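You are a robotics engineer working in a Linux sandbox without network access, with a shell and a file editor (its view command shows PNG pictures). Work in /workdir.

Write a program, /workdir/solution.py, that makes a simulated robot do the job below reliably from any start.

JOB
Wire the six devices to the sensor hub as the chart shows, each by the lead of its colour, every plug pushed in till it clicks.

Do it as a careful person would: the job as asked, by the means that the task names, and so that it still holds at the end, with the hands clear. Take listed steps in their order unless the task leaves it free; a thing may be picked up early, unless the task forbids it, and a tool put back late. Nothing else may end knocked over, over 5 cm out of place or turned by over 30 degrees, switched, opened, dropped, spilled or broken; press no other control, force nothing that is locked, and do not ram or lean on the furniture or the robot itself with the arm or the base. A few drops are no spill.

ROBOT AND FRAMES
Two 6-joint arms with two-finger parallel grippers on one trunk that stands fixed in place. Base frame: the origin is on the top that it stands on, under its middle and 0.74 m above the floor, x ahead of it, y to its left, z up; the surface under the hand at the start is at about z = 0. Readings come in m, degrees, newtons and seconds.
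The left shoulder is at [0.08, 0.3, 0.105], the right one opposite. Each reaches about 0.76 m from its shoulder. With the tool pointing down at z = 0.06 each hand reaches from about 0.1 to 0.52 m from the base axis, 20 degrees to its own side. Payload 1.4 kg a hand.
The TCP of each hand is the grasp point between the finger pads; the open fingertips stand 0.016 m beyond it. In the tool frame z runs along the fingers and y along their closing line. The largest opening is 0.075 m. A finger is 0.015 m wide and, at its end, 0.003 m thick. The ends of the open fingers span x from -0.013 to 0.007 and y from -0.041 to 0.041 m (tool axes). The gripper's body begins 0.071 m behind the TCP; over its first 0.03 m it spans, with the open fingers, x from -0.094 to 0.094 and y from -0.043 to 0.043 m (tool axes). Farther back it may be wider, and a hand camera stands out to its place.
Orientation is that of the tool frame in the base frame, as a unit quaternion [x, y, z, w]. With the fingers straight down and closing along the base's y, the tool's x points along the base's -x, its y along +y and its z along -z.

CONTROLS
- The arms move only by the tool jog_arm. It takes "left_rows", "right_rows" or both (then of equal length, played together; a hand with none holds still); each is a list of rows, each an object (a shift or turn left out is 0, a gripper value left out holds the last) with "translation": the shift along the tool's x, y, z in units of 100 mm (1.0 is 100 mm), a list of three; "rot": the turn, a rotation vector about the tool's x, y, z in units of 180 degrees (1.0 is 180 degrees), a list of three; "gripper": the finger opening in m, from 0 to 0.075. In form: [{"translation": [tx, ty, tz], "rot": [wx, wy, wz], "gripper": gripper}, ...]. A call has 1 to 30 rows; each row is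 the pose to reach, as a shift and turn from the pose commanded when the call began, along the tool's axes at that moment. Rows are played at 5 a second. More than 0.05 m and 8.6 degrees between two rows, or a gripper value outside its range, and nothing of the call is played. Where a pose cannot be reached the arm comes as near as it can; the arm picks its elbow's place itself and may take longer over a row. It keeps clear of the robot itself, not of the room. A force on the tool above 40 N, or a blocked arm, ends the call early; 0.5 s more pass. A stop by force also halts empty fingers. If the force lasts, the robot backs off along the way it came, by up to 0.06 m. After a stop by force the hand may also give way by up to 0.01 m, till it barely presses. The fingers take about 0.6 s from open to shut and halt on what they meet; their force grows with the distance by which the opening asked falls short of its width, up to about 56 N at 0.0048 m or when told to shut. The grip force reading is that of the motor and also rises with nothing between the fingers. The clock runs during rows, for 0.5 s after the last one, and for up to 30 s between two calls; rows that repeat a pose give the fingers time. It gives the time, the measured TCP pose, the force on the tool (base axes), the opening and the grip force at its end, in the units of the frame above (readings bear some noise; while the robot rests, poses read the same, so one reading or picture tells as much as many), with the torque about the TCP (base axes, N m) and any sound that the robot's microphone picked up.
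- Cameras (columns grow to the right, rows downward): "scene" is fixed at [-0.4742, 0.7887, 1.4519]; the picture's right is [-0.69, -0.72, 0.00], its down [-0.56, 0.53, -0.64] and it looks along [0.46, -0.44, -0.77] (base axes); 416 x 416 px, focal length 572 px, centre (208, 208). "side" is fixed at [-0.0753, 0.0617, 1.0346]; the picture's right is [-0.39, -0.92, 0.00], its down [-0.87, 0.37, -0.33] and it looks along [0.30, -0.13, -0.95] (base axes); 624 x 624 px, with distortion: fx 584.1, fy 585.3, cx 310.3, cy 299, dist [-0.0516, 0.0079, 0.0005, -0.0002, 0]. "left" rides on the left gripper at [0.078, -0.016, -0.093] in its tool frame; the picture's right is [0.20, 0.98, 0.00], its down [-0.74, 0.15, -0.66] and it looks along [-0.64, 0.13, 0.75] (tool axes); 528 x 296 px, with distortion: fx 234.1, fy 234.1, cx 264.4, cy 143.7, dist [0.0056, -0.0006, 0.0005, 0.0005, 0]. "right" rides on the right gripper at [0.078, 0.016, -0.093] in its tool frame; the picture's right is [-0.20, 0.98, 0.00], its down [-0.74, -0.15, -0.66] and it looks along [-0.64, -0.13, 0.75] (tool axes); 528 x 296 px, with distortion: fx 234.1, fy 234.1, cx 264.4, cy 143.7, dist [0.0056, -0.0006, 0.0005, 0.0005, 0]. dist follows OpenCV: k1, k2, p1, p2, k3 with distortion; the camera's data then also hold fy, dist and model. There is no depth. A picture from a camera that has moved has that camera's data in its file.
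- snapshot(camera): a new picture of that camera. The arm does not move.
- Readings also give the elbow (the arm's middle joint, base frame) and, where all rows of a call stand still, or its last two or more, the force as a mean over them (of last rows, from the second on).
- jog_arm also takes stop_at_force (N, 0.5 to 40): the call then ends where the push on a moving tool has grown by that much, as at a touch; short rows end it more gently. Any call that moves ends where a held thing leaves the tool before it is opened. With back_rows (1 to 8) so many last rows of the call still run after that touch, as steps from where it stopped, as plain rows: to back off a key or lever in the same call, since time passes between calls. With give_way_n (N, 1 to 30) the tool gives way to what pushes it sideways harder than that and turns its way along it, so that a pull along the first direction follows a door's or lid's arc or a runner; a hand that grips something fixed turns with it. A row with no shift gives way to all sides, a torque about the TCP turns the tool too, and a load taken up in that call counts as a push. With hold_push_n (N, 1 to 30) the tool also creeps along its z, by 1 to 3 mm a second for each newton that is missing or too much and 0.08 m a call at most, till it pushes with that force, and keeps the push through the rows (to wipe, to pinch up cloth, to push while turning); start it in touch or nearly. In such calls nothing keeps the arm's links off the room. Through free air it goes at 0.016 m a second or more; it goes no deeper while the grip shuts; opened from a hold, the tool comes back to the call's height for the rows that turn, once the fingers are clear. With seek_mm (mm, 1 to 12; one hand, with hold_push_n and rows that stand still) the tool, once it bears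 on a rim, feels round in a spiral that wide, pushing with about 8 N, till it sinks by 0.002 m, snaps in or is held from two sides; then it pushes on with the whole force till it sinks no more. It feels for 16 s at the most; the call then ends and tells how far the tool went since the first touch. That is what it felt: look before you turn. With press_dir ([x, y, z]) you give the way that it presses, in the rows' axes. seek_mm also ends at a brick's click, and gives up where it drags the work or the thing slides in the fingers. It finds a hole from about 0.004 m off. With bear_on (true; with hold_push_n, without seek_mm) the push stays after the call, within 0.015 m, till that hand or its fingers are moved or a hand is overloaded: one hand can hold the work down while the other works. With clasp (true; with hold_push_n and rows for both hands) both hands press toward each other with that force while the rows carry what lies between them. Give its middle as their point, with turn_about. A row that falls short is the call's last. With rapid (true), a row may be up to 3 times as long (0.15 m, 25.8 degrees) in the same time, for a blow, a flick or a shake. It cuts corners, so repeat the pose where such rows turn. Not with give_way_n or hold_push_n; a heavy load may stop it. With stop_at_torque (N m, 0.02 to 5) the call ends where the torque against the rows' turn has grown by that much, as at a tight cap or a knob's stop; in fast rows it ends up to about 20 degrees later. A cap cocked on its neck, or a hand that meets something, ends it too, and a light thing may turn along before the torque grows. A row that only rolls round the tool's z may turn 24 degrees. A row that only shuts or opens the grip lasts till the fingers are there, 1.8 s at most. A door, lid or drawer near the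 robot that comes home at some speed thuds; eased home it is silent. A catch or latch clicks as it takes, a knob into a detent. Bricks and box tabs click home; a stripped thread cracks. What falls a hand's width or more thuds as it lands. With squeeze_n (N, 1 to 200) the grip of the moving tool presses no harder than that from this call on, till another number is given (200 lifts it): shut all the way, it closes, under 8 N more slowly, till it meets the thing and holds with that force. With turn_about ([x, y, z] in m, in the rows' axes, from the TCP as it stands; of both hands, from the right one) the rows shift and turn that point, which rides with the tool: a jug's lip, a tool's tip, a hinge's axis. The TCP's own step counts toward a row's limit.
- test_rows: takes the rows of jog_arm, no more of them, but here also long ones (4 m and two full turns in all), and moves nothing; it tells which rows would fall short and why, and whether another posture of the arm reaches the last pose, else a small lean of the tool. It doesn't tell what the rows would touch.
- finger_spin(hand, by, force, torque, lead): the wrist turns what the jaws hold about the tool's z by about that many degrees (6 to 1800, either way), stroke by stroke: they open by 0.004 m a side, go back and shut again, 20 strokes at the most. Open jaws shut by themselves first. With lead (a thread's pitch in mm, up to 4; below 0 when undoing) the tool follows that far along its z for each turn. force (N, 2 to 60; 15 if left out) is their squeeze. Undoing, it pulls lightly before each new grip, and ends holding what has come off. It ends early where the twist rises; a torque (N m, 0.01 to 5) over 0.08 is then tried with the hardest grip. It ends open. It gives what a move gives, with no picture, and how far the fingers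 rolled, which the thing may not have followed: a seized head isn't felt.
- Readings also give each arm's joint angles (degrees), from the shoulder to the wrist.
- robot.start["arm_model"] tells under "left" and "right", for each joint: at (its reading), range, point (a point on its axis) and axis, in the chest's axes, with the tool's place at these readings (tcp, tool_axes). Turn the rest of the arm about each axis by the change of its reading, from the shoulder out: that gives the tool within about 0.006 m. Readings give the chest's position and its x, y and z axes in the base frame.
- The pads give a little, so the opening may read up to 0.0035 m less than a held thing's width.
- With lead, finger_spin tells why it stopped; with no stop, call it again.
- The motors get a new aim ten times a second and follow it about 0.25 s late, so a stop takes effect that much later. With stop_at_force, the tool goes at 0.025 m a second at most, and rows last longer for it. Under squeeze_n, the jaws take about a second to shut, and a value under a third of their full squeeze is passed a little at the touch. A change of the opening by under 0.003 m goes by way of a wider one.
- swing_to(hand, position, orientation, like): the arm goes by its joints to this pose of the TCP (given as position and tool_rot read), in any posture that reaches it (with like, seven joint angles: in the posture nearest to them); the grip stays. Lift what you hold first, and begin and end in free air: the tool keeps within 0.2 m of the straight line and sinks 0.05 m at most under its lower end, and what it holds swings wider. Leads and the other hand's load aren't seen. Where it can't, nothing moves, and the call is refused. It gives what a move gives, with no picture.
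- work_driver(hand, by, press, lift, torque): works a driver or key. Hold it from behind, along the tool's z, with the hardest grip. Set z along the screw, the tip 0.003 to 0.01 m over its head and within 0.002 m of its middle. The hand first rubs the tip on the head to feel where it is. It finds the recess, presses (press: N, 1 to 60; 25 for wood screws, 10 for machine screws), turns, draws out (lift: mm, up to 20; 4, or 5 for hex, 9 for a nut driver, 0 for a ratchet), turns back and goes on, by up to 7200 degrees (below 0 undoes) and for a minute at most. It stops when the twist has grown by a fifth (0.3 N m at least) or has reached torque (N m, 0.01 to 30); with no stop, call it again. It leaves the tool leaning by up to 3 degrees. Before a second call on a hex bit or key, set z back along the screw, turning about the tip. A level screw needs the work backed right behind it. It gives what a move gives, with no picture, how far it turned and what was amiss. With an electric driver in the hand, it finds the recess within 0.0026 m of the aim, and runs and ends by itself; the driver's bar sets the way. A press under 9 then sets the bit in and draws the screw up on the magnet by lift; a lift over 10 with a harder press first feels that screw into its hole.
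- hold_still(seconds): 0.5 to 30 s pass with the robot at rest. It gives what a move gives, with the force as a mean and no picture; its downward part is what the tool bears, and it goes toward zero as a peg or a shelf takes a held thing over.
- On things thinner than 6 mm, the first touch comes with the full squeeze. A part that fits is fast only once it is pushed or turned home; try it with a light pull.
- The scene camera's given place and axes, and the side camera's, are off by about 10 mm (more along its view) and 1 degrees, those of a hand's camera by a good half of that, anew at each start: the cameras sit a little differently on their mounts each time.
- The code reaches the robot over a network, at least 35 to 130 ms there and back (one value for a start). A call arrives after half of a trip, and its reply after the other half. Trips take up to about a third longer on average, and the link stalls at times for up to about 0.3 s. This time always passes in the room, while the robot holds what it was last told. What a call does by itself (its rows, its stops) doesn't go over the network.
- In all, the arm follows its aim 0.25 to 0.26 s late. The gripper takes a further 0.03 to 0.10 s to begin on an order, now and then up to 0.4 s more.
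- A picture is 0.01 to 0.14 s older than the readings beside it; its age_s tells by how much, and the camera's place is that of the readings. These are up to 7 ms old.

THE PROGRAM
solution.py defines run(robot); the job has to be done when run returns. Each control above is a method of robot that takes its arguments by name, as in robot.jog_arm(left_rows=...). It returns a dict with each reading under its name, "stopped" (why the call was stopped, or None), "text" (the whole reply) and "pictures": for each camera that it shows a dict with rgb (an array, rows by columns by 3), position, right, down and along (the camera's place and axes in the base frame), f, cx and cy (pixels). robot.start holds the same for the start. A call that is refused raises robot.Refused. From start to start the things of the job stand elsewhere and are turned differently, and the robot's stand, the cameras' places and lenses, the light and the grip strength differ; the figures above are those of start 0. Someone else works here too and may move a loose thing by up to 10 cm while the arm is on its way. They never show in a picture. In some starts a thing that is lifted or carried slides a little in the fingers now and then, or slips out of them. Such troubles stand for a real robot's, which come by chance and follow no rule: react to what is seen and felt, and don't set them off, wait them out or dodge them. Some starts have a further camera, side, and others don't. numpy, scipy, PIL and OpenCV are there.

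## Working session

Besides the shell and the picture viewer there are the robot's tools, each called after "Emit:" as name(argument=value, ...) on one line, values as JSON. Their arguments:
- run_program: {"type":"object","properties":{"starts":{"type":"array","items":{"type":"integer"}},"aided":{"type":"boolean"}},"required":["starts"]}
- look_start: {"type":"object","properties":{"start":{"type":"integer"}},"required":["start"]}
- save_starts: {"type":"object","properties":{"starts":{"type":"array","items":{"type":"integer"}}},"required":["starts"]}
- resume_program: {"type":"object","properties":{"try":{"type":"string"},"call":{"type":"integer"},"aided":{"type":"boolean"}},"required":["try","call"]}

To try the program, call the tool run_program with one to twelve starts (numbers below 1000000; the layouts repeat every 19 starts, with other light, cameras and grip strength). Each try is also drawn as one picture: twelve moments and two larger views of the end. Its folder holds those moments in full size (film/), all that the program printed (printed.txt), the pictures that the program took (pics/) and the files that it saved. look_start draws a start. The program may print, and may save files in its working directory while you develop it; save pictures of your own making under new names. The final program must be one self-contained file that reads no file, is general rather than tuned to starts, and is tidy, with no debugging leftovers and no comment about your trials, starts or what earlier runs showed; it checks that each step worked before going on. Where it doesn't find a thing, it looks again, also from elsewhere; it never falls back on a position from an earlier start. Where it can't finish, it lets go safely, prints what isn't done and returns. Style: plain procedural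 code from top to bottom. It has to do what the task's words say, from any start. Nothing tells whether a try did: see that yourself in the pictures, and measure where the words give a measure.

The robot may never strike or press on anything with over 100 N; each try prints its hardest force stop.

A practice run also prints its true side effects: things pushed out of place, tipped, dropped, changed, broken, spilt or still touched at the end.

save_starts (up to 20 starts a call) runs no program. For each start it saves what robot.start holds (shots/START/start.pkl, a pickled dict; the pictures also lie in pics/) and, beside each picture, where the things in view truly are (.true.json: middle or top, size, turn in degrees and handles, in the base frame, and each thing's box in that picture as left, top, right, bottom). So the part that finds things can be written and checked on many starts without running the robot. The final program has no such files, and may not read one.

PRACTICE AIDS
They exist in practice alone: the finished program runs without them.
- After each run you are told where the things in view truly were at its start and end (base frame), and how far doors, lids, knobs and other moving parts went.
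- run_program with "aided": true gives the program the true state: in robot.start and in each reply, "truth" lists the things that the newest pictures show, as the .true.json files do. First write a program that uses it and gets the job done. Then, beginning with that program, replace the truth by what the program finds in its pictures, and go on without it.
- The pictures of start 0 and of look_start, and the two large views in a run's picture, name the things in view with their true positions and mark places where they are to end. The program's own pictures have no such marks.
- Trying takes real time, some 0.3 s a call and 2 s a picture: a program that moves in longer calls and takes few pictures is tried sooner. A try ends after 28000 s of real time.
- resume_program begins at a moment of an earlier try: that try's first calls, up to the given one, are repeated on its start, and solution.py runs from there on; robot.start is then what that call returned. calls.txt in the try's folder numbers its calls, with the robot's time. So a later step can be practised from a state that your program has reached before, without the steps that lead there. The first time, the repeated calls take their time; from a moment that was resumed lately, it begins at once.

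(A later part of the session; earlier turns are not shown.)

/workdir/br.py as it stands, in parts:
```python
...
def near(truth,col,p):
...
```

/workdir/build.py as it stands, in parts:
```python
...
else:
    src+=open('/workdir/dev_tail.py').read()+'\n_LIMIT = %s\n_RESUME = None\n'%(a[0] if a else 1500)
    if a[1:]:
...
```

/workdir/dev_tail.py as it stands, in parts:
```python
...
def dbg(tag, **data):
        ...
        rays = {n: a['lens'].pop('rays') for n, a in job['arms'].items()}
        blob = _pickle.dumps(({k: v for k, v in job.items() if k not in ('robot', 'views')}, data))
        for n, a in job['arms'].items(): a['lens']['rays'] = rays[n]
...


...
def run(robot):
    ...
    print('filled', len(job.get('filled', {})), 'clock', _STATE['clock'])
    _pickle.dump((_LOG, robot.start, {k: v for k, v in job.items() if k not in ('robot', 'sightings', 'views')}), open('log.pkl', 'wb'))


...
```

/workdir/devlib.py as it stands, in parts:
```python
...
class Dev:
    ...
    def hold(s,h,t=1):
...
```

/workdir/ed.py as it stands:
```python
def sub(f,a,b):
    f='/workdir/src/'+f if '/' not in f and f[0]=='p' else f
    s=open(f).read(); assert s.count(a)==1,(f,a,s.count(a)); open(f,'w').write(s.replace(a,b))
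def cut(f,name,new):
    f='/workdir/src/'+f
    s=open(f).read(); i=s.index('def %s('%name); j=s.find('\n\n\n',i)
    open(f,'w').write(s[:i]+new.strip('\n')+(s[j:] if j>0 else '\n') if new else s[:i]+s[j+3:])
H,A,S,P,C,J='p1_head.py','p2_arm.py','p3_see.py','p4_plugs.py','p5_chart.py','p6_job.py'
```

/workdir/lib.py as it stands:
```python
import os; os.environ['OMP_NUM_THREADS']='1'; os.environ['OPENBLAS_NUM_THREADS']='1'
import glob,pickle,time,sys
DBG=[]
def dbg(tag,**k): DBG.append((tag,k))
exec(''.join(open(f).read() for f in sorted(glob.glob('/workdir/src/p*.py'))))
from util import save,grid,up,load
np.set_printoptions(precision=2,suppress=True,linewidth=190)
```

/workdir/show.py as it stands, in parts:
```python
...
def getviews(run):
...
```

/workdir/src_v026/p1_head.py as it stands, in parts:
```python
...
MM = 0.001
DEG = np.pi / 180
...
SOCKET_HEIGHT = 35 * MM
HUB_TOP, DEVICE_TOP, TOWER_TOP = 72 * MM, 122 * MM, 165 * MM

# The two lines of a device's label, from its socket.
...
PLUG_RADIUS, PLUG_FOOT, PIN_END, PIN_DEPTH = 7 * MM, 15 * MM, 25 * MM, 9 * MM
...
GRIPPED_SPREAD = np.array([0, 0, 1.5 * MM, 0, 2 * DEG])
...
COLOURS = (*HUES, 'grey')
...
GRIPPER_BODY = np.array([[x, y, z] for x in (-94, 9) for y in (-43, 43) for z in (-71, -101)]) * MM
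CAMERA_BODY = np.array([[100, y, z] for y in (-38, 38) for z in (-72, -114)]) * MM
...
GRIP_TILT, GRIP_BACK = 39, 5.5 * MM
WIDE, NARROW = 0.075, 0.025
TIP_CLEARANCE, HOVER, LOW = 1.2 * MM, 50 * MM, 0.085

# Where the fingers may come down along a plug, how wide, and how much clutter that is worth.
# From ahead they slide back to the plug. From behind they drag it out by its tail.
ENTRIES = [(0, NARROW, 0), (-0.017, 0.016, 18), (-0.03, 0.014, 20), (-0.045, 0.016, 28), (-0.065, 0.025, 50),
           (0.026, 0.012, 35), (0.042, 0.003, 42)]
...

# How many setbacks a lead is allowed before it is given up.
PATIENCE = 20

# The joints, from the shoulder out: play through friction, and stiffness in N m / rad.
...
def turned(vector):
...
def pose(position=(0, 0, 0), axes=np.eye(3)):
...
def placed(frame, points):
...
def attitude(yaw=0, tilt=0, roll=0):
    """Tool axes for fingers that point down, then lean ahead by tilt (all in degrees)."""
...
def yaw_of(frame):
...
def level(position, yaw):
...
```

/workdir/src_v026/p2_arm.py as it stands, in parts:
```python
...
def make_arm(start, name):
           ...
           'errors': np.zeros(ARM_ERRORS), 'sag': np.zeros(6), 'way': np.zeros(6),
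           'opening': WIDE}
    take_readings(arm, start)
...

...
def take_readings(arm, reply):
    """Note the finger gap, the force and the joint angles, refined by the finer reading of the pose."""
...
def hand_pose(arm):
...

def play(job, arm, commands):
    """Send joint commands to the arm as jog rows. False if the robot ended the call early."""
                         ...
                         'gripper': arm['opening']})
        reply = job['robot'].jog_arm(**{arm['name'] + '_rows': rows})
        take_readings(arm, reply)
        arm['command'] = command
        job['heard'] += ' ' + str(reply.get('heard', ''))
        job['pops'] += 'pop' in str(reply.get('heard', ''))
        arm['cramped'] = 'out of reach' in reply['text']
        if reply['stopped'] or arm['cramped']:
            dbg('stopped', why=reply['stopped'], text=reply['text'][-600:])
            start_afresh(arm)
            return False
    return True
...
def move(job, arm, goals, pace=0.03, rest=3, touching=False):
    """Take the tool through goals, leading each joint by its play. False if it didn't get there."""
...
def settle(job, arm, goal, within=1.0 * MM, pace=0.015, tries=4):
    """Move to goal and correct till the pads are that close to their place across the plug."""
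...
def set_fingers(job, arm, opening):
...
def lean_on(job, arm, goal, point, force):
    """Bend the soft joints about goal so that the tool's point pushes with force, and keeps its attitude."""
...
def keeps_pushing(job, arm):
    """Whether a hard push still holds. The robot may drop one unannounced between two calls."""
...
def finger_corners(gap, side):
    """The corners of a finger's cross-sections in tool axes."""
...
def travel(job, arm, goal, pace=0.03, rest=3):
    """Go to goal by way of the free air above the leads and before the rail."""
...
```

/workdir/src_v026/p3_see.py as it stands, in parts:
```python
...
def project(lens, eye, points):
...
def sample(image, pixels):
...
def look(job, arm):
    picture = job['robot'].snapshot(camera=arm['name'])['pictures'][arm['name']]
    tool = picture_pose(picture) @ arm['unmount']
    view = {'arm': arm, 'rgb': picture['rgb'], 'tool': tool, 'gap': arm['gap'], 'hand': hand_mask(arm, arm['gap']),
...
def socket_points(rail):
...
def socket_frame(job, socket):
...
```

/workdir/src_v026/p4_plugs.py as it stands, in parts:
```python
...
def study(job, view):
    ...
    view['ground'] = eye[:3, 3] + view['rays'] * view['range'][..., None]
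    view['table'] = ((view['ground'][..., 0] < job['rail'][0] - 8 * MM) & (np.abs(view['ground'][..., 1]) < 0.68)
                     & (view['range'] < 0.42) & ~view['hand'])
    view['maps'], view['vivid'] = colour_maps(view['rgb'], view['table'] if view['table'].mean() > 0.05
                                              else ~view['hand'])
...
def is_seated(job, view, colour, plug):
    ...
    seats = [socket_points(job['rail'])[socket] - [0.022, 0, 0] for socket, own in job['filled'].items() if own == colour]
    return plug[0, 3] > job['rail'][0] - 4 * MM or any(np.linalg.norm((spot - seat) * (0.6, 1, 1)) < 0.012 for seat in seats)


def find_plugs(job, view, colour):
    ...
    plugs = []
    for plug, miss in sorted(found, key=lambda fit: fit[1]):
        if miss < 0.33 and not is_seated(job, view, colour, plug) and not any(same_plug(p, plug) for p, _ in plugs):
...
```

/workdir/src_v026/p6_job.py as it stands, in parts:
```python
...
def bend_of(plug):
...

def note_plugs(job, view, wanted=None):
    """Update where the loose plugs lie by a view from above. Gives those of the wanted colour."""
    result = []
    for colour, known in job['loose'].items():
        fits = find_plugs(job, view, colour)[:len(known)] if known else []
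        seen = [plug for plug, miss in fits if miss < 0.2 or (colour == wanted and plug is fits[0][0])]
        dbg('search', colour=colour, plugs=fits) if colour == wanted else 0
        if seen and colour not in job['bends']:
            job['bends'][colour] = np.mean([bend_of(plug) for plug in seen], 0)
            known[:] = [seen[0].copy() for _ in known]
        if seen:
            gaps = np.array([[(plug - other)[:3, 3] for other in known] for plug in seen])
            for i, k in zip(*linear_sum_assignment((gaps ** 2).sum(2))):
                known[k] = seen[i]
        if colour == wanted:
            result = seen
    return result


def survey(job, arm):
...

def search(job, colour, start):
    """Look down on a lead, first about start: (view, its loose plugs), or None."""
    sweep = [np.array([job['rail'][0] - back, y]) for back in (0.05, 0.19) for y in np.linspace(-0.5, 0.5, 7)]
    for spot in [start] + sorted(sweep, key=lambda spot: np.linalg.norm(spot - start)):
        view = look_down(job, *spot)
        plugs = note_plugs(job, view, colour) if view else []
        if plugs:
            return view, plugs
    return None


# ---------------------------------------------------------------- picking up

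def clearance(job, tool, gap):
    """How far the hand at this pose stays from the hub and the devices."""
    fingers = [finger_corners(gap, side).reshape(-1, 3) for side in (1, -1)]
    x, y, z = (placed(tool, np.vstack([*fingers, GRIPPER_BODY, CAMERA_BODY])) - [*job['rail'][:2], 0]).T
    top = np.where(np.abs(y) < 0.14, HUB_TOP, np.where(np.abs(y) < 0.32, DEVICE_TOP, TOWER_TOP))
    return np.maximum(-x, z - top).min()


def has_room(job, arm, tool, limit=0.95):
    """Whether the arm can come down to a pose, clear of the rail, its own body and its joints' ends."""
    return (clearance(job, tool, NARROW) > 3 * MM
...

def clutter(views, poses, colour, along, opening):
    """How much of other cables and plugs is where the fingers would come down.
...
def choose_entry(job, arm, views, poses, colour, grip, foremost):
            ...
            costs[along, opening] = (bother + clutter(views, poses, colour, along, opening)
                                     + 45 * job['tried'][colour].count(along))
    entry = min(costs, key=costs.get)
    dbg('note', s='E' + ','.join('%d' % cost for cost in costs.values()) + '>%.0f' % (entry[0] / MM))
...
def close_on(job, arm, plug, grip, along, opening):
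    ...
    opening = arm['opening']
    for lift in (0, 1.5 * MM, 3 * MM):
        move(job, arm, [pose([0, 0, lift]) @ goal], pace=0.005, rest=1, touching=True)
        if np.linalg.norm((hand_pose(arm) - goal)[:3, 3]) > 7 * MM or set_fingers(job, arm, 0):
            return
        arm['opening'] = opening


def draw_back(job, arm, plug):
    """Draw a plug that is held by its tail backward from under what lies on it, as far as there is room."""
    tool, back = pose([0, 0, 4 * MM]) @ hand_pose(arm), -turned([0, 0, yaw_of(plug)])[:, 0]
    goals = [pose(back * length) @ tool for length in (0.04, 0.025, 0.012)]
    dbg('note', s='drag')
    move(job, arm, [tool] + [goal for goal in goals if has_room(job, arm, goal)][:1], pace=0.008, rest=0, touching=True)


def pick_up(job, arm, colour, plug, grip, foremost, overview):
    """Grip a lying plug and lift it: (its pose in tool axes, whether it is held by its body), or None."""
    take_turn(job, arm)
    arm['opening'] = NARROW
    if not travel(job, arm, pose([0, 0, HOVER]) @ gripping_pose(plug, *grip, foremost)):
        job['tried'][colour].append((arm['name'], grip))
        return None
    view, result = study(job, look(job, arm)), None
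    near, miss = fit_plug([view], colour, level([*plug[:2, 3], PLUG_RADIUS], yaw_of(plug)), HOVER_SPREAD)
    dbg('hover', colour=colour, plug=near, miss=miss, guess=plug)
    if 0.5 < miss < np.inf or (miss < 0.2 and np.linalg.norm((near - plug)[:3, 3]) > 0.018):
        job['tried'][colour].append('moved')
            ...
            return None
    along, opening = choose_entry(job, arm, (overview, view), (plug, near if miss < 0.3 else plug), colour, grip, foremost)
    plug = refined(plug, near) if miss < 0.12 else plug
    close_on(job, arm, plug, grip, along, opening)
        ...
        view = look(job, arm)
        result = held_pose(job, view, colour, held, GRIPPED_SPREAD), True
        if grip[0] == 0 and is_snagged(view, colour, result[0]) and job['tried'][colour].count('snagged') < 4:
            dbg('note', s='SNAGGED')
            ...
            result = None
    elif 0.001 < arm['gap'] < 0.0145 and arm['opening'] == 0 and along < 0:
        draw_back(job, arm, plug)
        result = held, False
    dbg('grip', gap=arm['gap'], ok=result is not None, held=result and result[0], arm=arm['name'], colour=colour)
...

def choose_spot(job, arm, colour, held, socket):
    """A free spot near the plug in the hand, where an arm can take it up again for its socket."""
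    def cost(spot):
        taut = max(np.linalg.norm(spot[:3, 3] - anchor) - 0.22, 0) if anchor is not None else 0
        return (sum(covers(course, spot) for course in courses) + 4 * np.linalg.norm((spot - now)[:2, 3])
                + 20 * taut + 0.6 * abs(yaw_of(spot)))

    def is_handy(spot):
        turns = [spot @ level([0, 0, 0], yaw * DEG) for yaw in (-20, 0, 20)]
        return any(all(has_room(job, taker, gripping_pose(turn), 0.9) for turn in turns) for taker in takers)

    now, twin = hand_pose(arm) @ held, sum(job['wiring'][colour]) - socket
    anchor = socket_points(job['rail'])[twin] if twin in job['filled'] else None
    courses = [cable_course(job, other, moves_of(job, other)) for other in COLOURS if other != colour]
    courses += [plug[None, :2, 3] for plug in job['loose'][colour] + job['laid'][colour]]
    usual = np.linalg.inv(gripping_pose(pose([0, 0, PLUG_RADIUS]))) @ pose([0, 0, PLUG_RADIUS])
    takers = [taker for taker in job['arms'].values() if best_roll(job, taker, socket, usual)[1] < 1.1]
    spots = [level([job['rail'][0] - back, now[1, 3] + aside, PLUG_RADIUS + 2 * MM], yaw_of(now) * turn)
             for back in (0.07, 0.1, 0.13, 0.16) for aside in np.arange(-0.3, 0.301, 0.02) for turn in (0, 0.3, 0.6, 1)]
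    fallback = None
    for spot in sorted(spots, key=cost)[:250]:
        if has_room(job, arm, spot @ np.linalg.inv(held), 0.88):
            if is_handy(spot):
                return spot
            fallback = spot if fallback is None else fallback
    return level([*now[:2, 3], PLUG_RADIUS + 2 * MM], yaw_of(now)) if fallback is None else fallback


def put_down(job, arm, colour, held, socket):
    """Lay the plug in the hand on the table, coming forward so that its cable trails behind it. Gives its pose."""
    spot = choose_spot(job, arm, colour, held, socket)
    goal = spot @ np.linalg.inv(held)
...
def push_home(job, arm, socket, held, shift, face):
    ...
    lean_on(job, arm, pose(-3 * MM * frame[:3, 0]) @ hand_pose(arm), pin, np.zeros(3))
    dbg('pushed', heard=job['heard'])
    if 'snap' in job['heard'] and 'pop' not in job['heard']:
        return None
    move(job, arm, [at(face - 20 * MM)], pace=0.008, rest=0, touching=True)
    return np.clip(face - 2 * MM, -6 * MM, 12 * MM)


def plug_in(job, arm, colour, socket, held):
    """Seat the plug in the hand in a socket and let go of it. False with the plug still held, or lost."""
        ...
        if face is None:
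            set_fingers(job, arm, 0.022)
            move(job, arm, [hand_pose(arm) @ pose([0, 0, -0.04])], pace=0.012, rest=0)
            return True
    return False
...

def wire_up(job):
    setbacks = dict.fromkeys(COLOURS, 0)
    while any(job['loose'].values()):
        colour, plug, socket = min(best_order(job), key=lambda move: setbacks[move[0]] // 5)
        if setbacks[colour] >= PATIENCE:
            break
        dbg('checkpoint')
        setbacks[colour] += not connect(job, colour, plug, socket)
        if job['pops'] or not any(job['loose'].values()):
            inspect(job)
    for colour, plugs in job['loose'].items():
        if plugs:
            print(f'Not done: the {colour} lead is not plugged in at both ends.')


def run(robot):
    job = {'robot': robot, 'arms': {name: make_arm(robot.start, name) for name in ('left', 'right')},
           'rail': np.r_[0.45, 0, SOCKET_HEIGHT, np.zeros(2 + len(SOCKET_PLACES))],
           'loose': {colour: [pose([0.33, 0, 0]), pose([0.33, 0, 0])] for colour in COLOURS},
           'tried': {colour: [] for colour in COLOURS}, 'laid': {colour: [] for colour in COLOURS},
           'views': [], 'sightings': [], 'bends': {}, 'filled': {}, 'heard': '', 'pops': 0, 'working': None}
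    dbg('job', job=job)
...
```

```bash
cd /workdir && python3 - <<'E'
from ed import *
# constants
sub(H,"HUB_TOP, DEVICE_TOP, TOWER_TOP = 72 * MM, 122 * MM, 165 * MM\n",
"""# How high the hub, the devices and the last device stand, up to so far from the rail's middle.
RAIL_SPANS, RAIL_TOPS = np.array([140, 320, 450]) * MM, np.array([72, 122, 165, -50]) * MM
""")
sub(H,"WIDE, NARROW = 0.075, 0.025\n","WIDE, NARROW, SLIM = 0.075, 0.025, 0.022\n")
sub(H,"# From ahead they slide back to the plug. From behind they drag it out by its tail.\n",
"# From ahead they slide back to the plug. From behind they take it by its tail, to lay it down in the clear.\n")
sub(H,"""# How many setbacks a lead is allowed before it is given up.
PATIENCE = 20
""","""# After how many setbacks a lead's seated end is moved to shake it free, and after how many it is given up.
RETHINK, PATIENCE = 7, 45
""")
# arm
sub(A,"'opening': WIDE}","'opening': WIDE, 'lift': 0, 'cramped': False}")
sub(A,"""def play(job, arm, commands):""",'''def listen(job, reply):
    """Note the sounds: a snap as a plug clicks home, a pop as one comes out."""
    sounds = str(reply.get('heard', ''))
    job['heard'] += ' ' + sounds
    job['pops'] += sounds.count('pop')


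def play(job, arm, commands):''')
sub(A,"""        reply = job['robot'].jog_arm(**{arm['name'] + '_rows': rows})
        take_readings(arm, reply)
        arm['command'] = command
        job['heard'] += ' ' + str(reply.get('heard', ''))
        job['pops'] += 'pop' in str(reply.get('heard', ''))
        arm['cramped'] = 'out of reach' in reply['text']
""","""        try:
            reply = job['robot'].jog_arm(**{arm['name'] + '_rows': rows})
        except job['robot'].Refused:
            dbg('note', s='REFUSED')
            arm['aim'] = arm['command'] - arm['sag']
            return False
        take_readings(arm, reply)
        listen(job, reply)
        arm['command'], arm['cramped'] = command, 'out of reach' in reply['text']
""")
sub(S,"""    picture = job['robot'].snapshot(camera=arm['name'])['pictures'][arm['name']]
""","""    reply = job['robot'].snapshot(camera=arm['name'])
    listen(job, reply)
    picture = reply['pictures'][arm['name']]
""")
# plugs: prefer forward headings, no tail inside the rail
sub(P,"""    return plug[0, 3] > job['rail'][0] - 4 * MM or any(np.linalg.norm((spot - seat) * (0.6, 1, 1)) < 0.012 for seat in seats)
""","""    ahead, aside = (placed(plug, [[0, 0, 0], [-0.03, 0, 0]])[:, :2] - job['rail'][:2]).T
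    return (((ahead > -4 * MM) & (np.abs(aside) < RAIL_SPANS[-1] - 0.03)).any()
            or any(np.linalg.norm((spot - seat) * (0.6, 1, 1)) < 0.012 for seat in seats))
""")
sub(P,"""    for plug, miss in sorted(found, key=lambda fit: fit[1]):""","""    for plug, miss in sorted(found, key=lambda fit: fit[1] - 0.04 * fit[0][0, 0]):""")
sub(P,"""    view['table'] = ((view['ground'][..., 0] < job['rail'][0] - 8 * MM) & (np.abs(view['ground'][..., 1]) < 0.68)
                     & (view['range'] < 0.42) & ~view['hand'])
""","""    ahead, aside = np.moveaxis(view['ground'][..., :2] - job['rail'][:2], 2, 0)
    view['table'] = ((ahead < np.where(np.abs(aside) < RAIL_SPANS[-1] + 0.02, -8 * MM, 0.1))
                     & (np.abs(view['ground'][..., 1]) < 0.7) & (view['range'] < 0.42) & ~view['hand'])
""")
# job
cut(J,'note_plugs','''
def note_plugs(job, view, wanted=None):
    """Update where the loose plugs lie by a view from above. Gives those of the wanted colour as (pose, miss)."""
    result = []
    for colour, known in job['loose'].items():
        fits = find_plugs(job, view, colour)[:len(known)] if known else []
        seen = [plug for plug, miss in fits if miss < 0.2]
        if seen and colour not in job['bends']:
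            job['bends'][colour] = np.mean([bend_of(plug) for plug in seen], 0)
            known[:] = [seen[0].copy() for _ in known]
        if seen:
            gaps = np.array([[(plug - other)[:3, 3] for other in known] for plug in seen])
            for i, k in zip(*linear_sum_assignment((gaps ** 2).sum(2))):
                known[k] = seen[i]
        if colour == wanted:
            dbg('search', colour=colour, plugs=fits)
            result = [fit for fit in fits if fit[1] < 0.2] or fits[:1]
    return result
''')
cut(J,'search','''
def search(job, colour, start):
    """Look down on a lead, first about start: (view, its loose plugs).

    Once a poor sighting has misled, it looks everywhere for a better one.
    """
    sweep = [np.array([job['rail'][0] - back, y]) for back in (0.05, 0.19) for y in np.linspace(-0.54, 0.54, 7)]
    least, best = np.inf, (None, [])
    for spot in [start] + sorted(sweep, key=lambda spot: np.linalg.norm(spot - start)):
        view = look_down(job, *spot)
        fits = note_plugs(job, view, colour) if view else []
        if fits and fits[0][1] < least:
            least, best = fits[0][1], (view, [plug for plug, _ in fits])
        if least < (0.2 if 'moved' in job['tried'][colour] else 1):
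            break
    return best
''')
cut(J,'clearance','''
def clearance(job, tool, gap):
    """How far the hand at this pose stays from the hub, the devices and the plugs seated in them."""
    fingers = [finger_corners(gap, side).reshape(-1, 3) for side in (1, -1)]
    x, y, z = placed(tool, np.vstack([*fingers, GRIPPER_BODY, CAMERA_BODY])).T
    top = RAIL_TOPS[np.searchsorted(RAIL_SPANS, np.abs(y - job['rail'][1]))]
    lanes = socket_points(job['rail'])[list(job['filled']), 1]
    beside = (np.abs(y[:, None] - lanes) < 0.016).any(1) & (z < 0.06)
    return np.maximum(job['rail'][0] - 0.036 * beside - x, z - top).min()
''')
sub(J,'''def clutter(views,''','''def usual_hold():
    """The pose in tool axes of a plug that is gripped as it should be."""
    plug = pose([0, 0, PLUG_RADIUS])
    return np.linalg.inv(gripping_pose(plug)) @ plug


def clutter(views,''')
sub(J,"""    for lift in (0, 1.5 * MM, 3 * MM):
        move(job, arm, [pose([0, 0, lift]) @ goal], pace=0.005, rest=1, touching=True)
        if np.linalg.norm((hand_pose(arm) - goal)[:3, 3]) > 7 * MM or set_fingers(job, arm, 0):
            return
        arm['opening'] = opening
""","""    for lift in arm['lift'] + np.arange(3) * 1.5 * MM:
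        move(job, arm, [pose([0, 0, lift]) @ goal], pace=0.005, rest=1, touching=True)
        if np.linalg.norm((hand_pose(arm) - goal)[:3, 3]) > 7 * MM or set_fingers(job, arm, 0):
            return
        arm['opening'], arm['lift'] = opening, min(arm['lift'] + 0.75 * MM, 1.5 * MM)
""")
cut(J,'draw_back','''
def draw_back(job, arm, plug):
    """Draw a plug that is held by its tail backward from under what lies on it, as far as there is room.

    False if the hand is held back, as by a seated plug's cable between the fingers.
    """
    start, back = hand_pose(arm), -turned([0, 0, yaw_of(plug)])[:, 0]
    dbg('note', s='drag')
    for length in np.arange(8, 41, 8) * MM:
        goal = pose(back * length + [0, 0, 4 * MM]) @ start
        if length > 0.02 and not has_room(job, arm, goal):
            break
        move(job, arm, [goal], pace=0.008, rest=1, touching=True)
        dbg('note', s='%.0f' % ((goal - hand_pose(arm))[:3, 3] @ back / MM))
        if (goal - hand_pose(arm))[:3, 3] @ back > 8 * MM:
            move(job, arm, [hand_pose(arm)], rest=0, touching=True)
            return False
    return True
''')
sub(J,"""(its pose in tool axes, whether it is held by its body), or None.""","""(its pose in tool axes, whether that is fit for plugging in), or None.""")
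sub(J,"""        result = held_pose(job, view, colour, held, GRIPPED_SPREAD), True
""","""        askew = miss < 0.3 and abs(np.arcsin(near[2, 0]) + 2 * DEG) > 8 * DEG
        result = held_pose(job, view, colour, held, GRIPPED_SPREAD), not askew or len(job['laid'][colour]) > 2
""")
sub(J,"""    elif 0.001 < arm['gap'] < 0.0145 and arm['opening'] == 0 and along < 0:
        draw_back(job, arm, plug)
        result""","""    elif 0.001 < arm['gap'] < 0.0145 and arm['opening'] == 0 and along < 0 and draw_back(job, arm, plug):
        result""")
sub(J,'''def choose_spot(job, arm, colour, held, socket):''','''def below(job, socket, plug):
    """Near 1 if a plug lies right below a socket, where it is hard to get at once that is filled."""
    ahead, aside = (placed(plug, [[-0.02, 0, 0], [0, 0, 0]]) - socket_points(job['rail'])[socket])[:, :2].T
    return (np.exp(-(aside / 0.04) ** 2) * np.clip((ahead + 0.11) / 0.05, 0, 1)).max()


def strewn(view, colour, spots):
    """For each spot, the share of its ground that a view from above shows covered by other leads."""
    others = np.max([view['maps'][other] * view['table'] for other in COLOURS if other != colour], 0) > 0.5
    ground = np.mgrid[-70:21:3, -15:16:3, 0:21:20].reshape(3, -1).T * MM
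    pixels = project(view['arm']['lens'], view['eye'], np.array([placed(spot, ground) for spot in spots]))
    return sample(others.astype(np.float32), pixels).mean(1)


def choose_spot(job, arm, colour, held, socket):''')
cut(J,'choose_spot','''
def choose_spot(job, arm, colour, held, socket):
    """A spot near the plug in the hand that is free and stays so, where an arm can take it up for its socket."""
    def cost(spot):
        taut = max(np.linalg.norm(spot[:3, 3] - seats[twin]) - 0.27, 0) if twin in job['filled'] else 0
        return (sum(weight * covers(course, spot) for weight, course in courses)
                + 2 * max(below(job, other, spot) for other in range(len(seats)) if other != socket)
                + 3 * np.linalg.norm((spot - now)[:2, 3]) + abs(spot[1, 3] - seats[socket, 1])
                + 20 * taut + 0.6 * abs(yaw_of(spot)))

    def is_handy(spot):
        turns = [spot @ level([0, 0, 0], yaw * DEG) for yaw in (-20, 0, 20)]
        return any(all(has_room(job, taker, gripping_pose(turn), 0.9) for turn in turns) for taker in takers)

    now, twin, seats = hand_pose(arm) @ held, sum(job['wiring'][colour]) - socket, socket_points(job['rail'])
    courses = [(weight, cable_course(job, other, moves)) for other in COLOURS if other != colour
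               for weight, moves in ((0.5, moves_of(job, other)), (0.25, []))]
    courses += [(1, plug[None, :2, 3]) for plug in sum(job['loose'].values(), job['laid'][colour])]
    takers = [taker for taker in job['arms'].values() if best_roll(job, taker, socket, usual_hold())[1] < 1.1]
    spots = [level([job['rail'][0] - back, now[1, 3] + aside, PLUG_RADIUS + 2 * MM], yaw_of(now) * turn)
             for back in (0.07, 0.09, 0.11, 0.135, 0.16) for aside in np.arange(-0.26, 0.261, 0.02)
             for turn in (0, 0.5, 1)]
    costs = np.minimum(15 * strewn(job['overview'], colour, spots), 2) + [cost(spot) for spot in spots]
    fallback = None
    for k in np.argsort(costs)[:250]:
        if abs(spots[k][1, 3]) < 0.54 and has_room(job, arm, spots[k] @ np.linalg.inv(held), 0.88):
            if is_handy(spots[k]):
                return spots[k]
            fallback = spots[k] if fallback is None else fallback
    return level([*now[:2, 3], PLUG_RADIUS + 2 * MM], yaw_of(now)) if fallback is None else fallback
''')
sub(J,"""    dbg('pushed', heard=job['heard'])
    if 'snap' in job['heard'] and 'pop' not in job['heard']:
        return None
""","""    dbg('pushed', heard=job['heard'])
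    if 'snap' in job['heard']:
        if 'pop' not in job['heard'].split('snap')[-1]:
            return None
        job['pops'] -= 1
""")
sub(J,"""            set_fingers(job, arm, 0.022)
            move(job, arm, [hand_pose(arm) @ pose([0, 0, -0.04])], pace=0.012, rest=0)
            return True""","""            let_go(job, arm)
            return True""")
sub(J,'''def plug_in(job,''','''def let_go(job, arm):
    set_fingers(job, arm, SLIM)
    move(job, arm, [hand_pose(arm) @ pose([0, 0, -0.04])], pace=0.012, rest=0)


def plug_in(job,''')
cut(J,'connect','''
def deliver(job, arm, colour, socket, held, direct):
    """Put the plug in the hand into its socket if it can go there directly, or else lay it down. True if it clicked."""
    plug = hand_pose(arm) @ held
    if direct:
        twin, lane = sum(job['wiring'][colour]) - socket, socket_points(job['rail'])[socket, 1]
        if twin in job['filled'] and any(passes(plug, lane, other) for other in sum(job['loose'].values(), [])):
            carry_over(job, arm, twin, lane)
        if plug_in(job, arm, colour, socket, held):
            job['filled'][socket], job['tried'][colour], job['laid'][colour] = colour, [], []
            dbg('filled', colour=colour, socket=socket)
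            return True
    job['loose'][colour].append(put_down(job, arm, colour, held, socket) if arm['gap'] > 0.001 else plug)
    return False


def connect(job, colour, place, socket, aside):
    """Put the loose plug that lies nearest to place into a socket, or only lay it aside.

    Gives how much of a setback the attempt was, 0 if the plug clicked.
    """
    planned = far_socket(job, colour)
    view, plugs = search(job, colour, place[:2, 3])
    if far_socket(job, colour) not in (None, planned, socket):
        return 1
    for plug in sorted(plugs, key=lambda plug: np.linalg.norm((plug - place)[:3, 3])):
        choice = choose_grip(job, colour, plug, socket)
        if choice is not None:
            break
    else:
        dbg('note', s='NO GRIP' if plugs else 'NOT FOUND')
        return RETHINK / 2
    arm, grip, foremost, direct = choice
    dbg('choice', colour=colour, socket=socket, plug=plug)
    dbg('note', s='%s%s%s' % (arm['name'][0], '' if direct else grip, ' ASIDE' if aside else ''))
    job['overview'] = view
    picked = pick_up(job, arm, colour, plug, grip, foremost)
    if picked is None:
        return 1
    job['loose'][colour] = sorted(job['loose'][colour], key=lambda other: np.linalg.norm((other - plug)[:3, 3]))[1:]
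    return 0 if deliver(job, arm, colour, socket, picked[0], picked[1] and direct and not aside) else 1


# ---------------------------------------------------------------- plugs that are seated

def seize(job, arm, socket):
    """Grip the plug in a socket. False, with the hand drawn back, if it got no hold."""
    goal = plugging_pose(job, socket, usual_hold(), best_roll(job, arm, socket, usual_hold())[0], PIN_DEPTH)
    take_turn(job, arm)
    arm['opening'], job['heard'] = SLIM, ''
    if not travel(job, arm, goal @ pose([0, 0, -0.04])):
        return False
    if settle(job, arm, goal, pace=0.008) and set_fingers(job, arm, 0) and holding(arm):
        return True
    let_go(job, arm)
    return False


def work_plug(job, arm, socket, forces, sound):
    """Push the seized plug in, or pull it out, harder and harder till it makes the sound. True if it did."""
    pin, axis = placed(usual_hold(), [PIN_END, 0, 0]), socket_frame(job, socket)[:3, 0]
    start = hand_pose(arm)
    for force in forces:
        if not (lean_on(job, arm, start, pin, axis * force) and keeps_pushing(job, arm)) or sound in job['heard']:
            break
    dbg('note', s='work%d:%d%s' % (socket, force, sound in job['heard']))
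    lean_on(job, arm, hand_pose(arm), pin, np.zeros(3))
    return sound in job['heard']


def handiest(job, sockets):
    """The arm that gets at these sockets best, the first above all."""
    def cost(arm):
        costs = [min(best_roll(job, arm, socket, usual_hold())[1], 2) for socket in sockets]
        return costs[0] > 1.1, sum(costs)

    return min(job['arms'].values(), key=cost)


def change_ends(job, colour):
    """Move a lead's seated plug to its other socket, which draws the loose end from where it is stuck."""
    socket, other = sorted(job['wiring'][colour], key=lambda socket: socket not in job['filled'])
    arm = handiest(job, (socket, other))
    dbg('choice', colour=colour, socket=other, plug=socket_frame(job, socket))
    dbg('note', s='SWAP')
    if socket not in job['filled'] or other in job['filled'] or not seize(job, arm, socket):
        return
    if not work_plug(job, arm, socket, (-15, -19, -23, -27), 'pop'):
        let_go(job, arm)
        return
    del job['filled'][socket]
    job['pops'] -= 1
    move(job, arm, [pose([-0.025, 0, 0]) @ hand_pose(arm)], pace=0.01, rest=0)
    deliver(job, arm, colour, other, usual_hold(), best_roll(job, arm, other, usual_hold())[1] < 1.1)
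''')
sub(J,"def pick_up(job, arm, colour, plug, grip, foremost, overview):","def pick_up(job, arm, colour, plug, grip, foremost):")
sub(J,"""    along, opening = choose_entry(job, arm, (overview, view), (plug, near if miss < 0.3 else plug), colour, grip, foremost)
""","""    views, poses = (job['overview'], view), (plug, near if miss < 0.3 else plug)
    along, opening = choose_entry(job, arm, views, poses, colour, grip, foremost)
""")
cut(J,'inspect','''
def strike_off(job, socket):
    dbg('note', s='EMPTY%d' % socket)
    job['loose'][job['filled'].pop(socket)].append(socket_frame(job, socket) @ pose([-0.06, 0, 0]))
    job['pops'] -= 1


def inspect(job):
    """Look along the rail for sockets that are empty again. If that doesn't explain each pop heard, try the plugs."""
    for arm in job['arms'].values():
        take_turn(job, arm)
        arm['opening'] = WIDE
        for aside in (0.06, 0.2, 0.33):
            place = [job['rail'][0] - 0.11, job['rail'][1] + arm['side'] * aside, 0.11]
            if travel(job, arm, pose(place, attitude(tilt=25)), pace=0.04):
                for socket in set(empty_sockets(job, look(job, arm))) & set(job['filled']):
                    strike_off(job, socket)
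    for socket in sorted(job['filled']):
        if job['pops'] > 0:
            arm = handiest(job, [socket])
            if seize(job, arm, socket):
                job['pops'] -= work_plug(job, arm, socket, (16, 19), 'snap')
                let_go(job, arm)
            elif socket in empty_sockets(job, look(job, arm)):
                strike_off(job, socket)
    job['pops'] = 0


def next_move(job, setbacks):
    """What to do now, as (colour, plug, socket, aside). A plug that lies below the next socket is laid aside first."""
    order = best_order(job)
    colour, plug, socket = min(order, key=lambda move: setbacks[move[0]] // (RETHINK + 4))
    for other, plugs in job['loose'].items():
        for blocker in plugs:
            if other != colour and below(job, socket, blocker) > 0.3 and job['cleared'].count((other, socket)) < 2:
                job['cleared'].append((other, socket))
                moves = [move for move in order if move[0] == other]
                return other, blocker, min(moves, key=lambda move: abs((move[1] - blocker)[1, 3]))[2], True
    return colour, plug, socket, False
''')
cut(J,'wire_up','''
def wire_up(job):
    setbacks = dict.fromkeys(COLOURS, 0)
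    while any(job['loose'].values()):
        colour, plug, socket, aside = next_move(job, setbacks)
        before = setbacks[colour]
        if before >= PATIENCE and not aside:
            break
        dbg('checkpoint')
        setbacks[colour] += connect(job, colour, plug, socket, aside) * (not aside)
        if setbacks[colour] // RETHINK > before // RETHINK and not job['pops']:
            change_ends(job, colour)
        if job['pops'] or not any(job['loose'].values()):
            inspect(job)
    for colour, plugs in job['loose'].items():
        if plugs:
            print(f'Not done: the {colour} lead is not plugged in at both ends.')
''')
sub(J,"'views': [], 'sightings': [], 'bends': {}, 'filled': {}, 'heard': '', 'pops': 0, 'working': None}",
"""'views': [], 'overview': None, 'sightings': [], 'bends': {}, 'filled': {}, 'cleared': [],
           'heard': '', 'pops': 0, 'working': None}""")
sub('/workdir/dev_tail.py',"if k not in ('robot', 'views')}, data))","if k not in ('robot', 'views', 'overview')}, data))")
sub('/workdir/dev_tail.py',"('robot', 'sightings', 'views')","('robot', 'sightings', 'views', 'overview')")
E
grep -n "HUB_TOP\|TOWER_TOP" src/*.py; cat br.py; python3 -m pyflakes --version 2>&1 | head -1
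```

```text
"""br.py RUN [t0 t1]: one line per attempt"""
from show import *
def near(truth,col,p):
    ts=[t for t in truth or [] if t['name']==col+' plug']
    return min(ts,key=lambda t:np.linalg.norm(t['centre']-p)) if ts else None
def brief(run,t0=0,t1=1e9):
    L,st,job=loadrun(run); col=''; n=-1; out=''; planned=0
    def add(s):
        nonlocal out
        if t0<=t<=t1: out+=s
    for tag,t,c,d,truth in L:
        if tag=='look': n+=1
        col=d.get('colour',col)
        if tag=='search':
            add('\n%.0f v%d %s '%(t,n,col[:4])+'|'.join('%.0f,%.0f y%.0f m%.2f'%(*p[:2,3]*1e3,yaw_of(p)/DEG,m) for p,m in d['plugs']))
        elif tag=='choice': add(' >s%d'%d['socket'])
        elif tag=='hover':
            q=near(truth,col,d['plug'][:3,3]); add(' hov%d m%.2f p%.0f'%(n,d['miss'],np.arcsin(d['plug'][2,0])/DEG)+('/%d'%((q['tilt']-90)*(-1 if abs((q['yaw']+90-yaw_of(d['plug'])/DEG+180)%360-180)>90 else 1)) if q else ''))
        elif tag=='held':
            if not d.get('carried',d['plug'][2,3]>0.03): add(' G%.1f m%.2f'%((np.linalg.inv(d['guess'])@d['held'])[2,3]*1e3,d['miss']))
            else: add(' A%.1f m%.2f'%((np.linalg.inv(d['guess'])@d['held'])[2,3]*1e3,d['miss']))
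        elif tag=='grip' and not d['ok']: add(' NOGRIP %.1f'%(d['gap']*1e3))
        elif tag=='lined': add(' L%d'%n); k=0
        elif tag=='push':
            add(('/' if k else ':%.0f/'%(rd*1e3))+'%.0f'%(d['tip'][0]*1e3)); k=1
        elif tag=='step': rd=d['read']
        elif tag=='pushed' and 'pop' in d['heard']: add(' POP')
        elif tag=='filled': add(' OK')
        elif tag=='no path': add(' nopath%s'%(d['goal'][:3,3]*1e3).round().astype(int).tolist())
        elif tag=='stopped' and not d['why']: add(' GAVE' if d.get('gave_way') else ' REACH')
        elif tag=='reply':
            if d['stopped']: add(' [%.0f %s]'%(t,d['stopped'].split('):')[-1].split('(the read')[0].split(';')[0].replace('the force on the tool passed its limit at','F').replace('the arm was ','').strip()[:35]))
            h=d['extra'].get('heard')
            if h and h!='snap': add(' <%s>'%h)
            for e in d['extra']:
                if 'leant' in e: add(' LEANT')
        elif tag=='note': add(' '+d['s'])
        elif tag=='plan' and not planned: planned=1; add(' plan '+' '.join(d['order']))
    print('==',run,out)
if __name__=='__main__':
    a=sys.argv[1:]; ts=[float(x) for x in a if '_' not in x]
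    for r in a:
        if '_' in r: brief(r+'/' if False else r,*ts)
python3.13: No module named pyflakes
```

```bash
cd /workdir && python3 - <<'E'
from ed import *
sub(H,"""# After how many setbacks a lead's seated end is moved to shake it free, and after how many it is given up.
RETHINK, PATIENCE = 7, 45
""","""# After how many setbacks in a row a lead's seated end is moved, and after how many attempts the job is given up.
RETHINK, PATIENCE = 7, 120
""")
cut(J,'wire_up','''
def wire_up(job):
    setbacks = dict.fromkeys(COLOURS, 0)
    for _ in range(PATIENCE):
        dbg('checkpoint')
        colour, plug, socket, aside = next_move(job, setbacks)
        before, setback = setbacks[colour], connect(job, colour, plug, socket, aside)
        if not aside:
            setbacks[colour] = before + setback if setback else 0
        if setbacks[colour] // RETHINK > before // RETHINK and not job['pops']:
            change_ends(job, colour)
        if job['pops'] or not any(job['loose'].values()):
            inspect(job)
        if not any(job['loose'].values()):
            return
    for colour, plugs in job['loose'].items():
        if plugs:
            print(f'Not done: the {colour} lead is not plugged in at both ends.')
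''')
E
cat > x3.py <<'E'

def experiment(job, data):
    job.update(cleared=[], views=[])
    for a in job['arms'].values(): a.update(lift=0)
    job['overview'] = look_down(job, 0.4, 0.4)
    dbg('search', colour='orange', plugs=find_plugs(job, job['overview'], 'orange'))
    dbg('note', s=str([choose_grip(job, 'orange', p, 6)[1:] for p, m in find_plugs(job, job['overview'], 'orange')]))
    change_ends(job, 'orange')
    job['pops'] = 1
    inspect(job)
    wire_up(job)
E
cat > lint.py <<'E'
import ast,builtins,sys,glob
src=''.join(open(f).read() for f in sorted(glob.glob('/workdir/src/p*.py'))); t=ast.parse(src)
top={n.name for n in t.body if isinstance(n,ast.FunctionDef)}|{x.id for n in t.body if isinstance(n,ast.Assign) for x in ast.walk(n) if isinstance(x,ast.Name) and isinstance(x.ctx,ast.Store)}|{a.asname or a.name for n in t.body if isinstance(n,(ast.Import,ast.ImportFrom)) for a in n.names}
used=set()
for f in t.body:
    loc={x.id for x in ast.walk(f) if isinstance(x,ast.Name) and isinstance(x.ctx,ast.Store)}|{x.arg for x in ast.walk(f) if isinstance(x,ast.arg)}|{x.name for x in ast.walk(f) if isinstance(x,ast.FunctionDef) and x is not f}
    loads={x.id for x in ast.walk(f) if isinstance(x,ast.Name) and isinstance(x.ctx,ast.Load)}
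    used|=loads
    if isinstance(f,ast.FunctionDef):
        for n in loads-loc-top-set(dir(builtins))-{'dbg'}: print('undefined',f.name,n)
        for n in loc-loads-{'_'}: print('unused',f.name,n)
        for n in loc&top: print('shadows',f.name,n)
print('unused top',top-used-{'run'})
defs={n.name:n for n in t.body if isinstance(n,ast.FunctionDef)}
for c in ast.walk(t):
    if isinstance(c,ast.Call) and isinstance(c.func,ast.Name) and c.func.id in defs and not any(isinstance(a,ast.Starred) for a in c.args):
        d=defs[c.func.id].args; n=len(c.args)+len(c.keywords)
        if not len(d.args)-len(d.defaults)<=n<=len(d.args): print('args',c.func.id,c.lineno)
print('long',[i+1 for i,l in enumerate(src.splitlines()) if len(l)>120 and 'dbg(' not in l])
E
python3 lint.py; python3 build.py 1000 026_start12 480 checkpoint x3.py
```

```text
shadows finger_corners y
shadows finger_corners x
shadows finger_corners z
shadows travel y
shadows travel x
shadows travel z
shadows to_pixels y
shadows to_pixels x
shadows find_rings y
shadows find_rings z
shadows flattened y
shadows flattened z
shadows chart_evidence z
shadows look_from z
shadows survey y
shadows survey x
shadows survey z
shadows look_down y
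shadows look_down x
shadows search y
shadows clearance y
shadows clearance x
shadows clearance z
shadows carry_over y
shadows cable_course move
shadows hindrance move
shadows best_order move
shadows next_move move
unused top set()
long [733, 920, 1025, 1192, 1463]
resume try 026_start12 call 325 time 478.7
1657 lines
```

Emit:
resume_program(try="026_start12", call=325, aided=true)

```text
start 12: the program ran to its end; ended at 964 s after 309 calls; force stops 2, the hardest at 47 N; side effects: none; picture: runs/027_start12/film.png
truly, at the start (base frame, m): grey lead middle [0.194, 0.114, 0.004]; grey plug middle [0.319, 0.153, 0.007], turned -86.0 degrees; grey plug middle [0.312, 0.1, 0.007], turned -79.0 degrees; yellow lead middle [0.227, 0.047, 0.004]; yellow plug middle [0.353, 0.032, 0.007], turned -111.0 degrees; yellow plug middle [0.331, -0.024, 0.007], turned -115.0 degrees; orange lead middle [0.296, 0.239, 0.003]; orange plug middle [0.375, 0.338, 0.007], turned -53.0 degrees; orange plug middle [0.414, 0.287, 0.007], turned -53.0 degrees; blue lead middle [0.158, -0.15, 0.003]; blue plug middle [0.284, -0.162, 0.007], turned -110.0 degrees; blue plug middle [0.262, -0.222, 0.007], turned -110.0 degrees; green lead middle [0.21, -0.341, 0.003]; green plug middle [0.336, -0.358, 0.007], turned -112.0 degrees; green plug middle [0.311, -0.417, 0.007], turned -112.0 degrees; purple lead middle [0.278, -0.04, 0.003]
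truly, at the end (base frame, m): grey lead middle [0.393, 0.165, 0.024]; grey plug middle [0.455, 0.025, 0.035], turned 90.0 degrees; grey plug middle [0.455, 0.337, 0.035], turned 90.0 degrees; yellow lead middle [0.397, 0.175, 0.02]; yellow plug middle [0.454, 0.068, 0.035], turned -92.0 degrees; yellow plug middle [0.454, 0.246, 0.035], turned -87.0 degrees; orange lead middle [0.394, 0.099, 0.022]; orange plug middle [0.455, 0.157, 0.036], turned -90.0 degrees; orange plug middle [0.455, -0.058, 0.035], turned -92.0 degrees; blue lead middle [0.344, -0.121, 0.016]; blue plug middle [0.454, -0.017, 0.034], turned -91.0 degrees; blue plug middle [0.454, -0.232, 0.035], turned -94.0 degrees; green lead middle [0.36, -0.231, 0.015]; green plug middle [0.455, -0.323, 0.035], turned -91.0 degrees; green plug middle [0.454, -0.143, 0.034], turned -89.0 degrees; purple lead middle [0.373, -0.259, 0.027]
filled 12 clock 963.8
```

```bash
cd /workdir
python3 br.py 027_start12 | cut -c1-420; python3 - <<'E'
from show import *
V,job=getviews('027_start12'); print(len(V))
E
```

```text
== 027_start12 
482 v0 oran 458,485 y60 m0.01 [((0, 20), 0, False)] >s6 SWAP <pop> work2:-15True A-0.7 m0.18 <pop> down(356,-71,0) EMPTY4 plan g4 o6 o2 b9
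539 v8 grey 246,18 y-150 m0.15 >s4 l hov9 m0.11 p6/0 E68,32,48,42>-17 nopath[274, 28, 26] NOGRIP 25.5 nopath[257, 25, 119]
561 v10 oran 358,-91 y-19 m0.01 >s6 r hov11 m0.01 p-2/0 E0,18,20,28,50,35,51>0 G0.1 m0.13 A-0.0 m0.19 L14:1/6/14 OK
590 v15 blue 272,-192 y-77 m0.03 >s9 l hov16 m0.01 p1/0 E3,19,21,28,50,71,42>0 G3.2 m0.06 A0.1 m0.09 L19:-0/6/15 OK
632 v20 grey 319,-42 y-98 m0.20 >s4 l hov21 m0.09 p4/5 E52,91,22,28,50,35,42>-30 drag 1 1 1 1 1 down(396,114,0)
668 v22 grey 
671 v23 grey 
674 v24 grey 361,49 y-107 m0.08 >s4 l hov25 m0.17 p-30/-27 E0,18,20,46,44>0 G5.6 m0.69 down(306,288,0)
700 v27 oran 401,313 y67 m0.17 >s2 l hov28 m0.05 p-5/-3 E19,55,75,63,50>0 G-0.8 m0.30 SNAGGED NOGRIP 12.7
716 v30 oran 398,313 y70 m0.05 >s2 l hov31 m0.15 p-3/-2 E72,56,72,60,51,67>-65 drag 2 4 6 9 NOGRIP 3.4
739 v32 oran 389,305 y74 m0.03 >s2 l hov33 m0.12 p-4/0 E71,48,71,39,95,67,42>-45 drag 3 4 4 4 <pop> 4 down(356,150,0) [764 F 47 N] EMPTY0
787 v40 grey 444,350 y29 m0.18 >s0 l hov41 m0.34 p5/-12 E26,43,50>-30 NOGRIP 0.0
801 v42 grey 443,355 y30 m0.22 >s0 l hov43 m0.34 p1/-4 E71,43,52>-45 NOGRIP 0.0
816 v44 grey 443,351 y32 m0.23 >s0 l hov45 m0.35 p1/-5 E72,89,62>-65 NOGRIP 0.0
832 v46 grey 443,351 y33 m0.20 >s0 l hov47 m0.37 p-1/-5 E71,92,111>-30 drag 1 3 2 2 2 down(396,332,0) >s0 SWAP
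858 v48 grey 393,324 y-24 m0.08 >s0 l hov49 m0.08 p-3/0 E0,18,25,28,50,35>0 G-0.1 m0.40 A2.6 m0.33 L52:1/4/12 OK
887 v53 oran 324,140 y-28 m0.02 >s2 l hov54 m0.01 p-4/-8 E0,24,20,29,50,35,42>0 G5.1 m0.07 A-0.3 m0.10 L57:3/5/11 OK
919 v58 grey 287,282 y34 m0.03 >s4 l hov59 m0.11 p-1/0 E0,18,20,28,35,42>0 G0.3 m0.48 A-2.0 m0.32 L62:2/6/15 OK
69
```

```bash
cd /workdir && python3 - <<'E'
from ed import *
sub(J,"""        before, setback = setbacks[colour], connect(job, colour, plug, socket, aside)
        if not aside:
            setbacks[colour] = before + setback if setback else 0
""","""        before, setback = setbacks[colour], connect(job, colour, plug, socket, aside)
        setbacks[colour] = 0 if socket in job['filled'] else before + setback
""")
sub(J,"""    Gives how much of a setback the attempt was, 0 if the plug clicked.
""","""    Gives how much of a setback the attempt was.
""")
sub(J,"""    return 0 if deliver(job, arm, colour, socket, picked[0], picked[1] and direct and not aside) else 1
""","""    direct = direct and picked[1] and not aside
    return 0 if deliver(job, arm, colour, socket, picked[0], direct) or not direct else RETHINK / 3
""")
sub(J,"""                                     + 45 * job['tried'][colour].count(along))""",
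"""                                     + 45 * job['tried'][colour].count(along)
                                     + 8 * (along < 0) * len(job['laid'][colour]))""")
sub(J,"""    if far_socket(job, colour) not in (None, planned, socket):
        return 1
""","""    if far_socket(job, colour) not in (None, planned, socket):
        return 0
""")
E
python3 lint.py | grep -v shadows; python3 build.py 1500
```

```text
unused top set()
long [733, 920, 1025, 1193, 1465]
1646 lines
```

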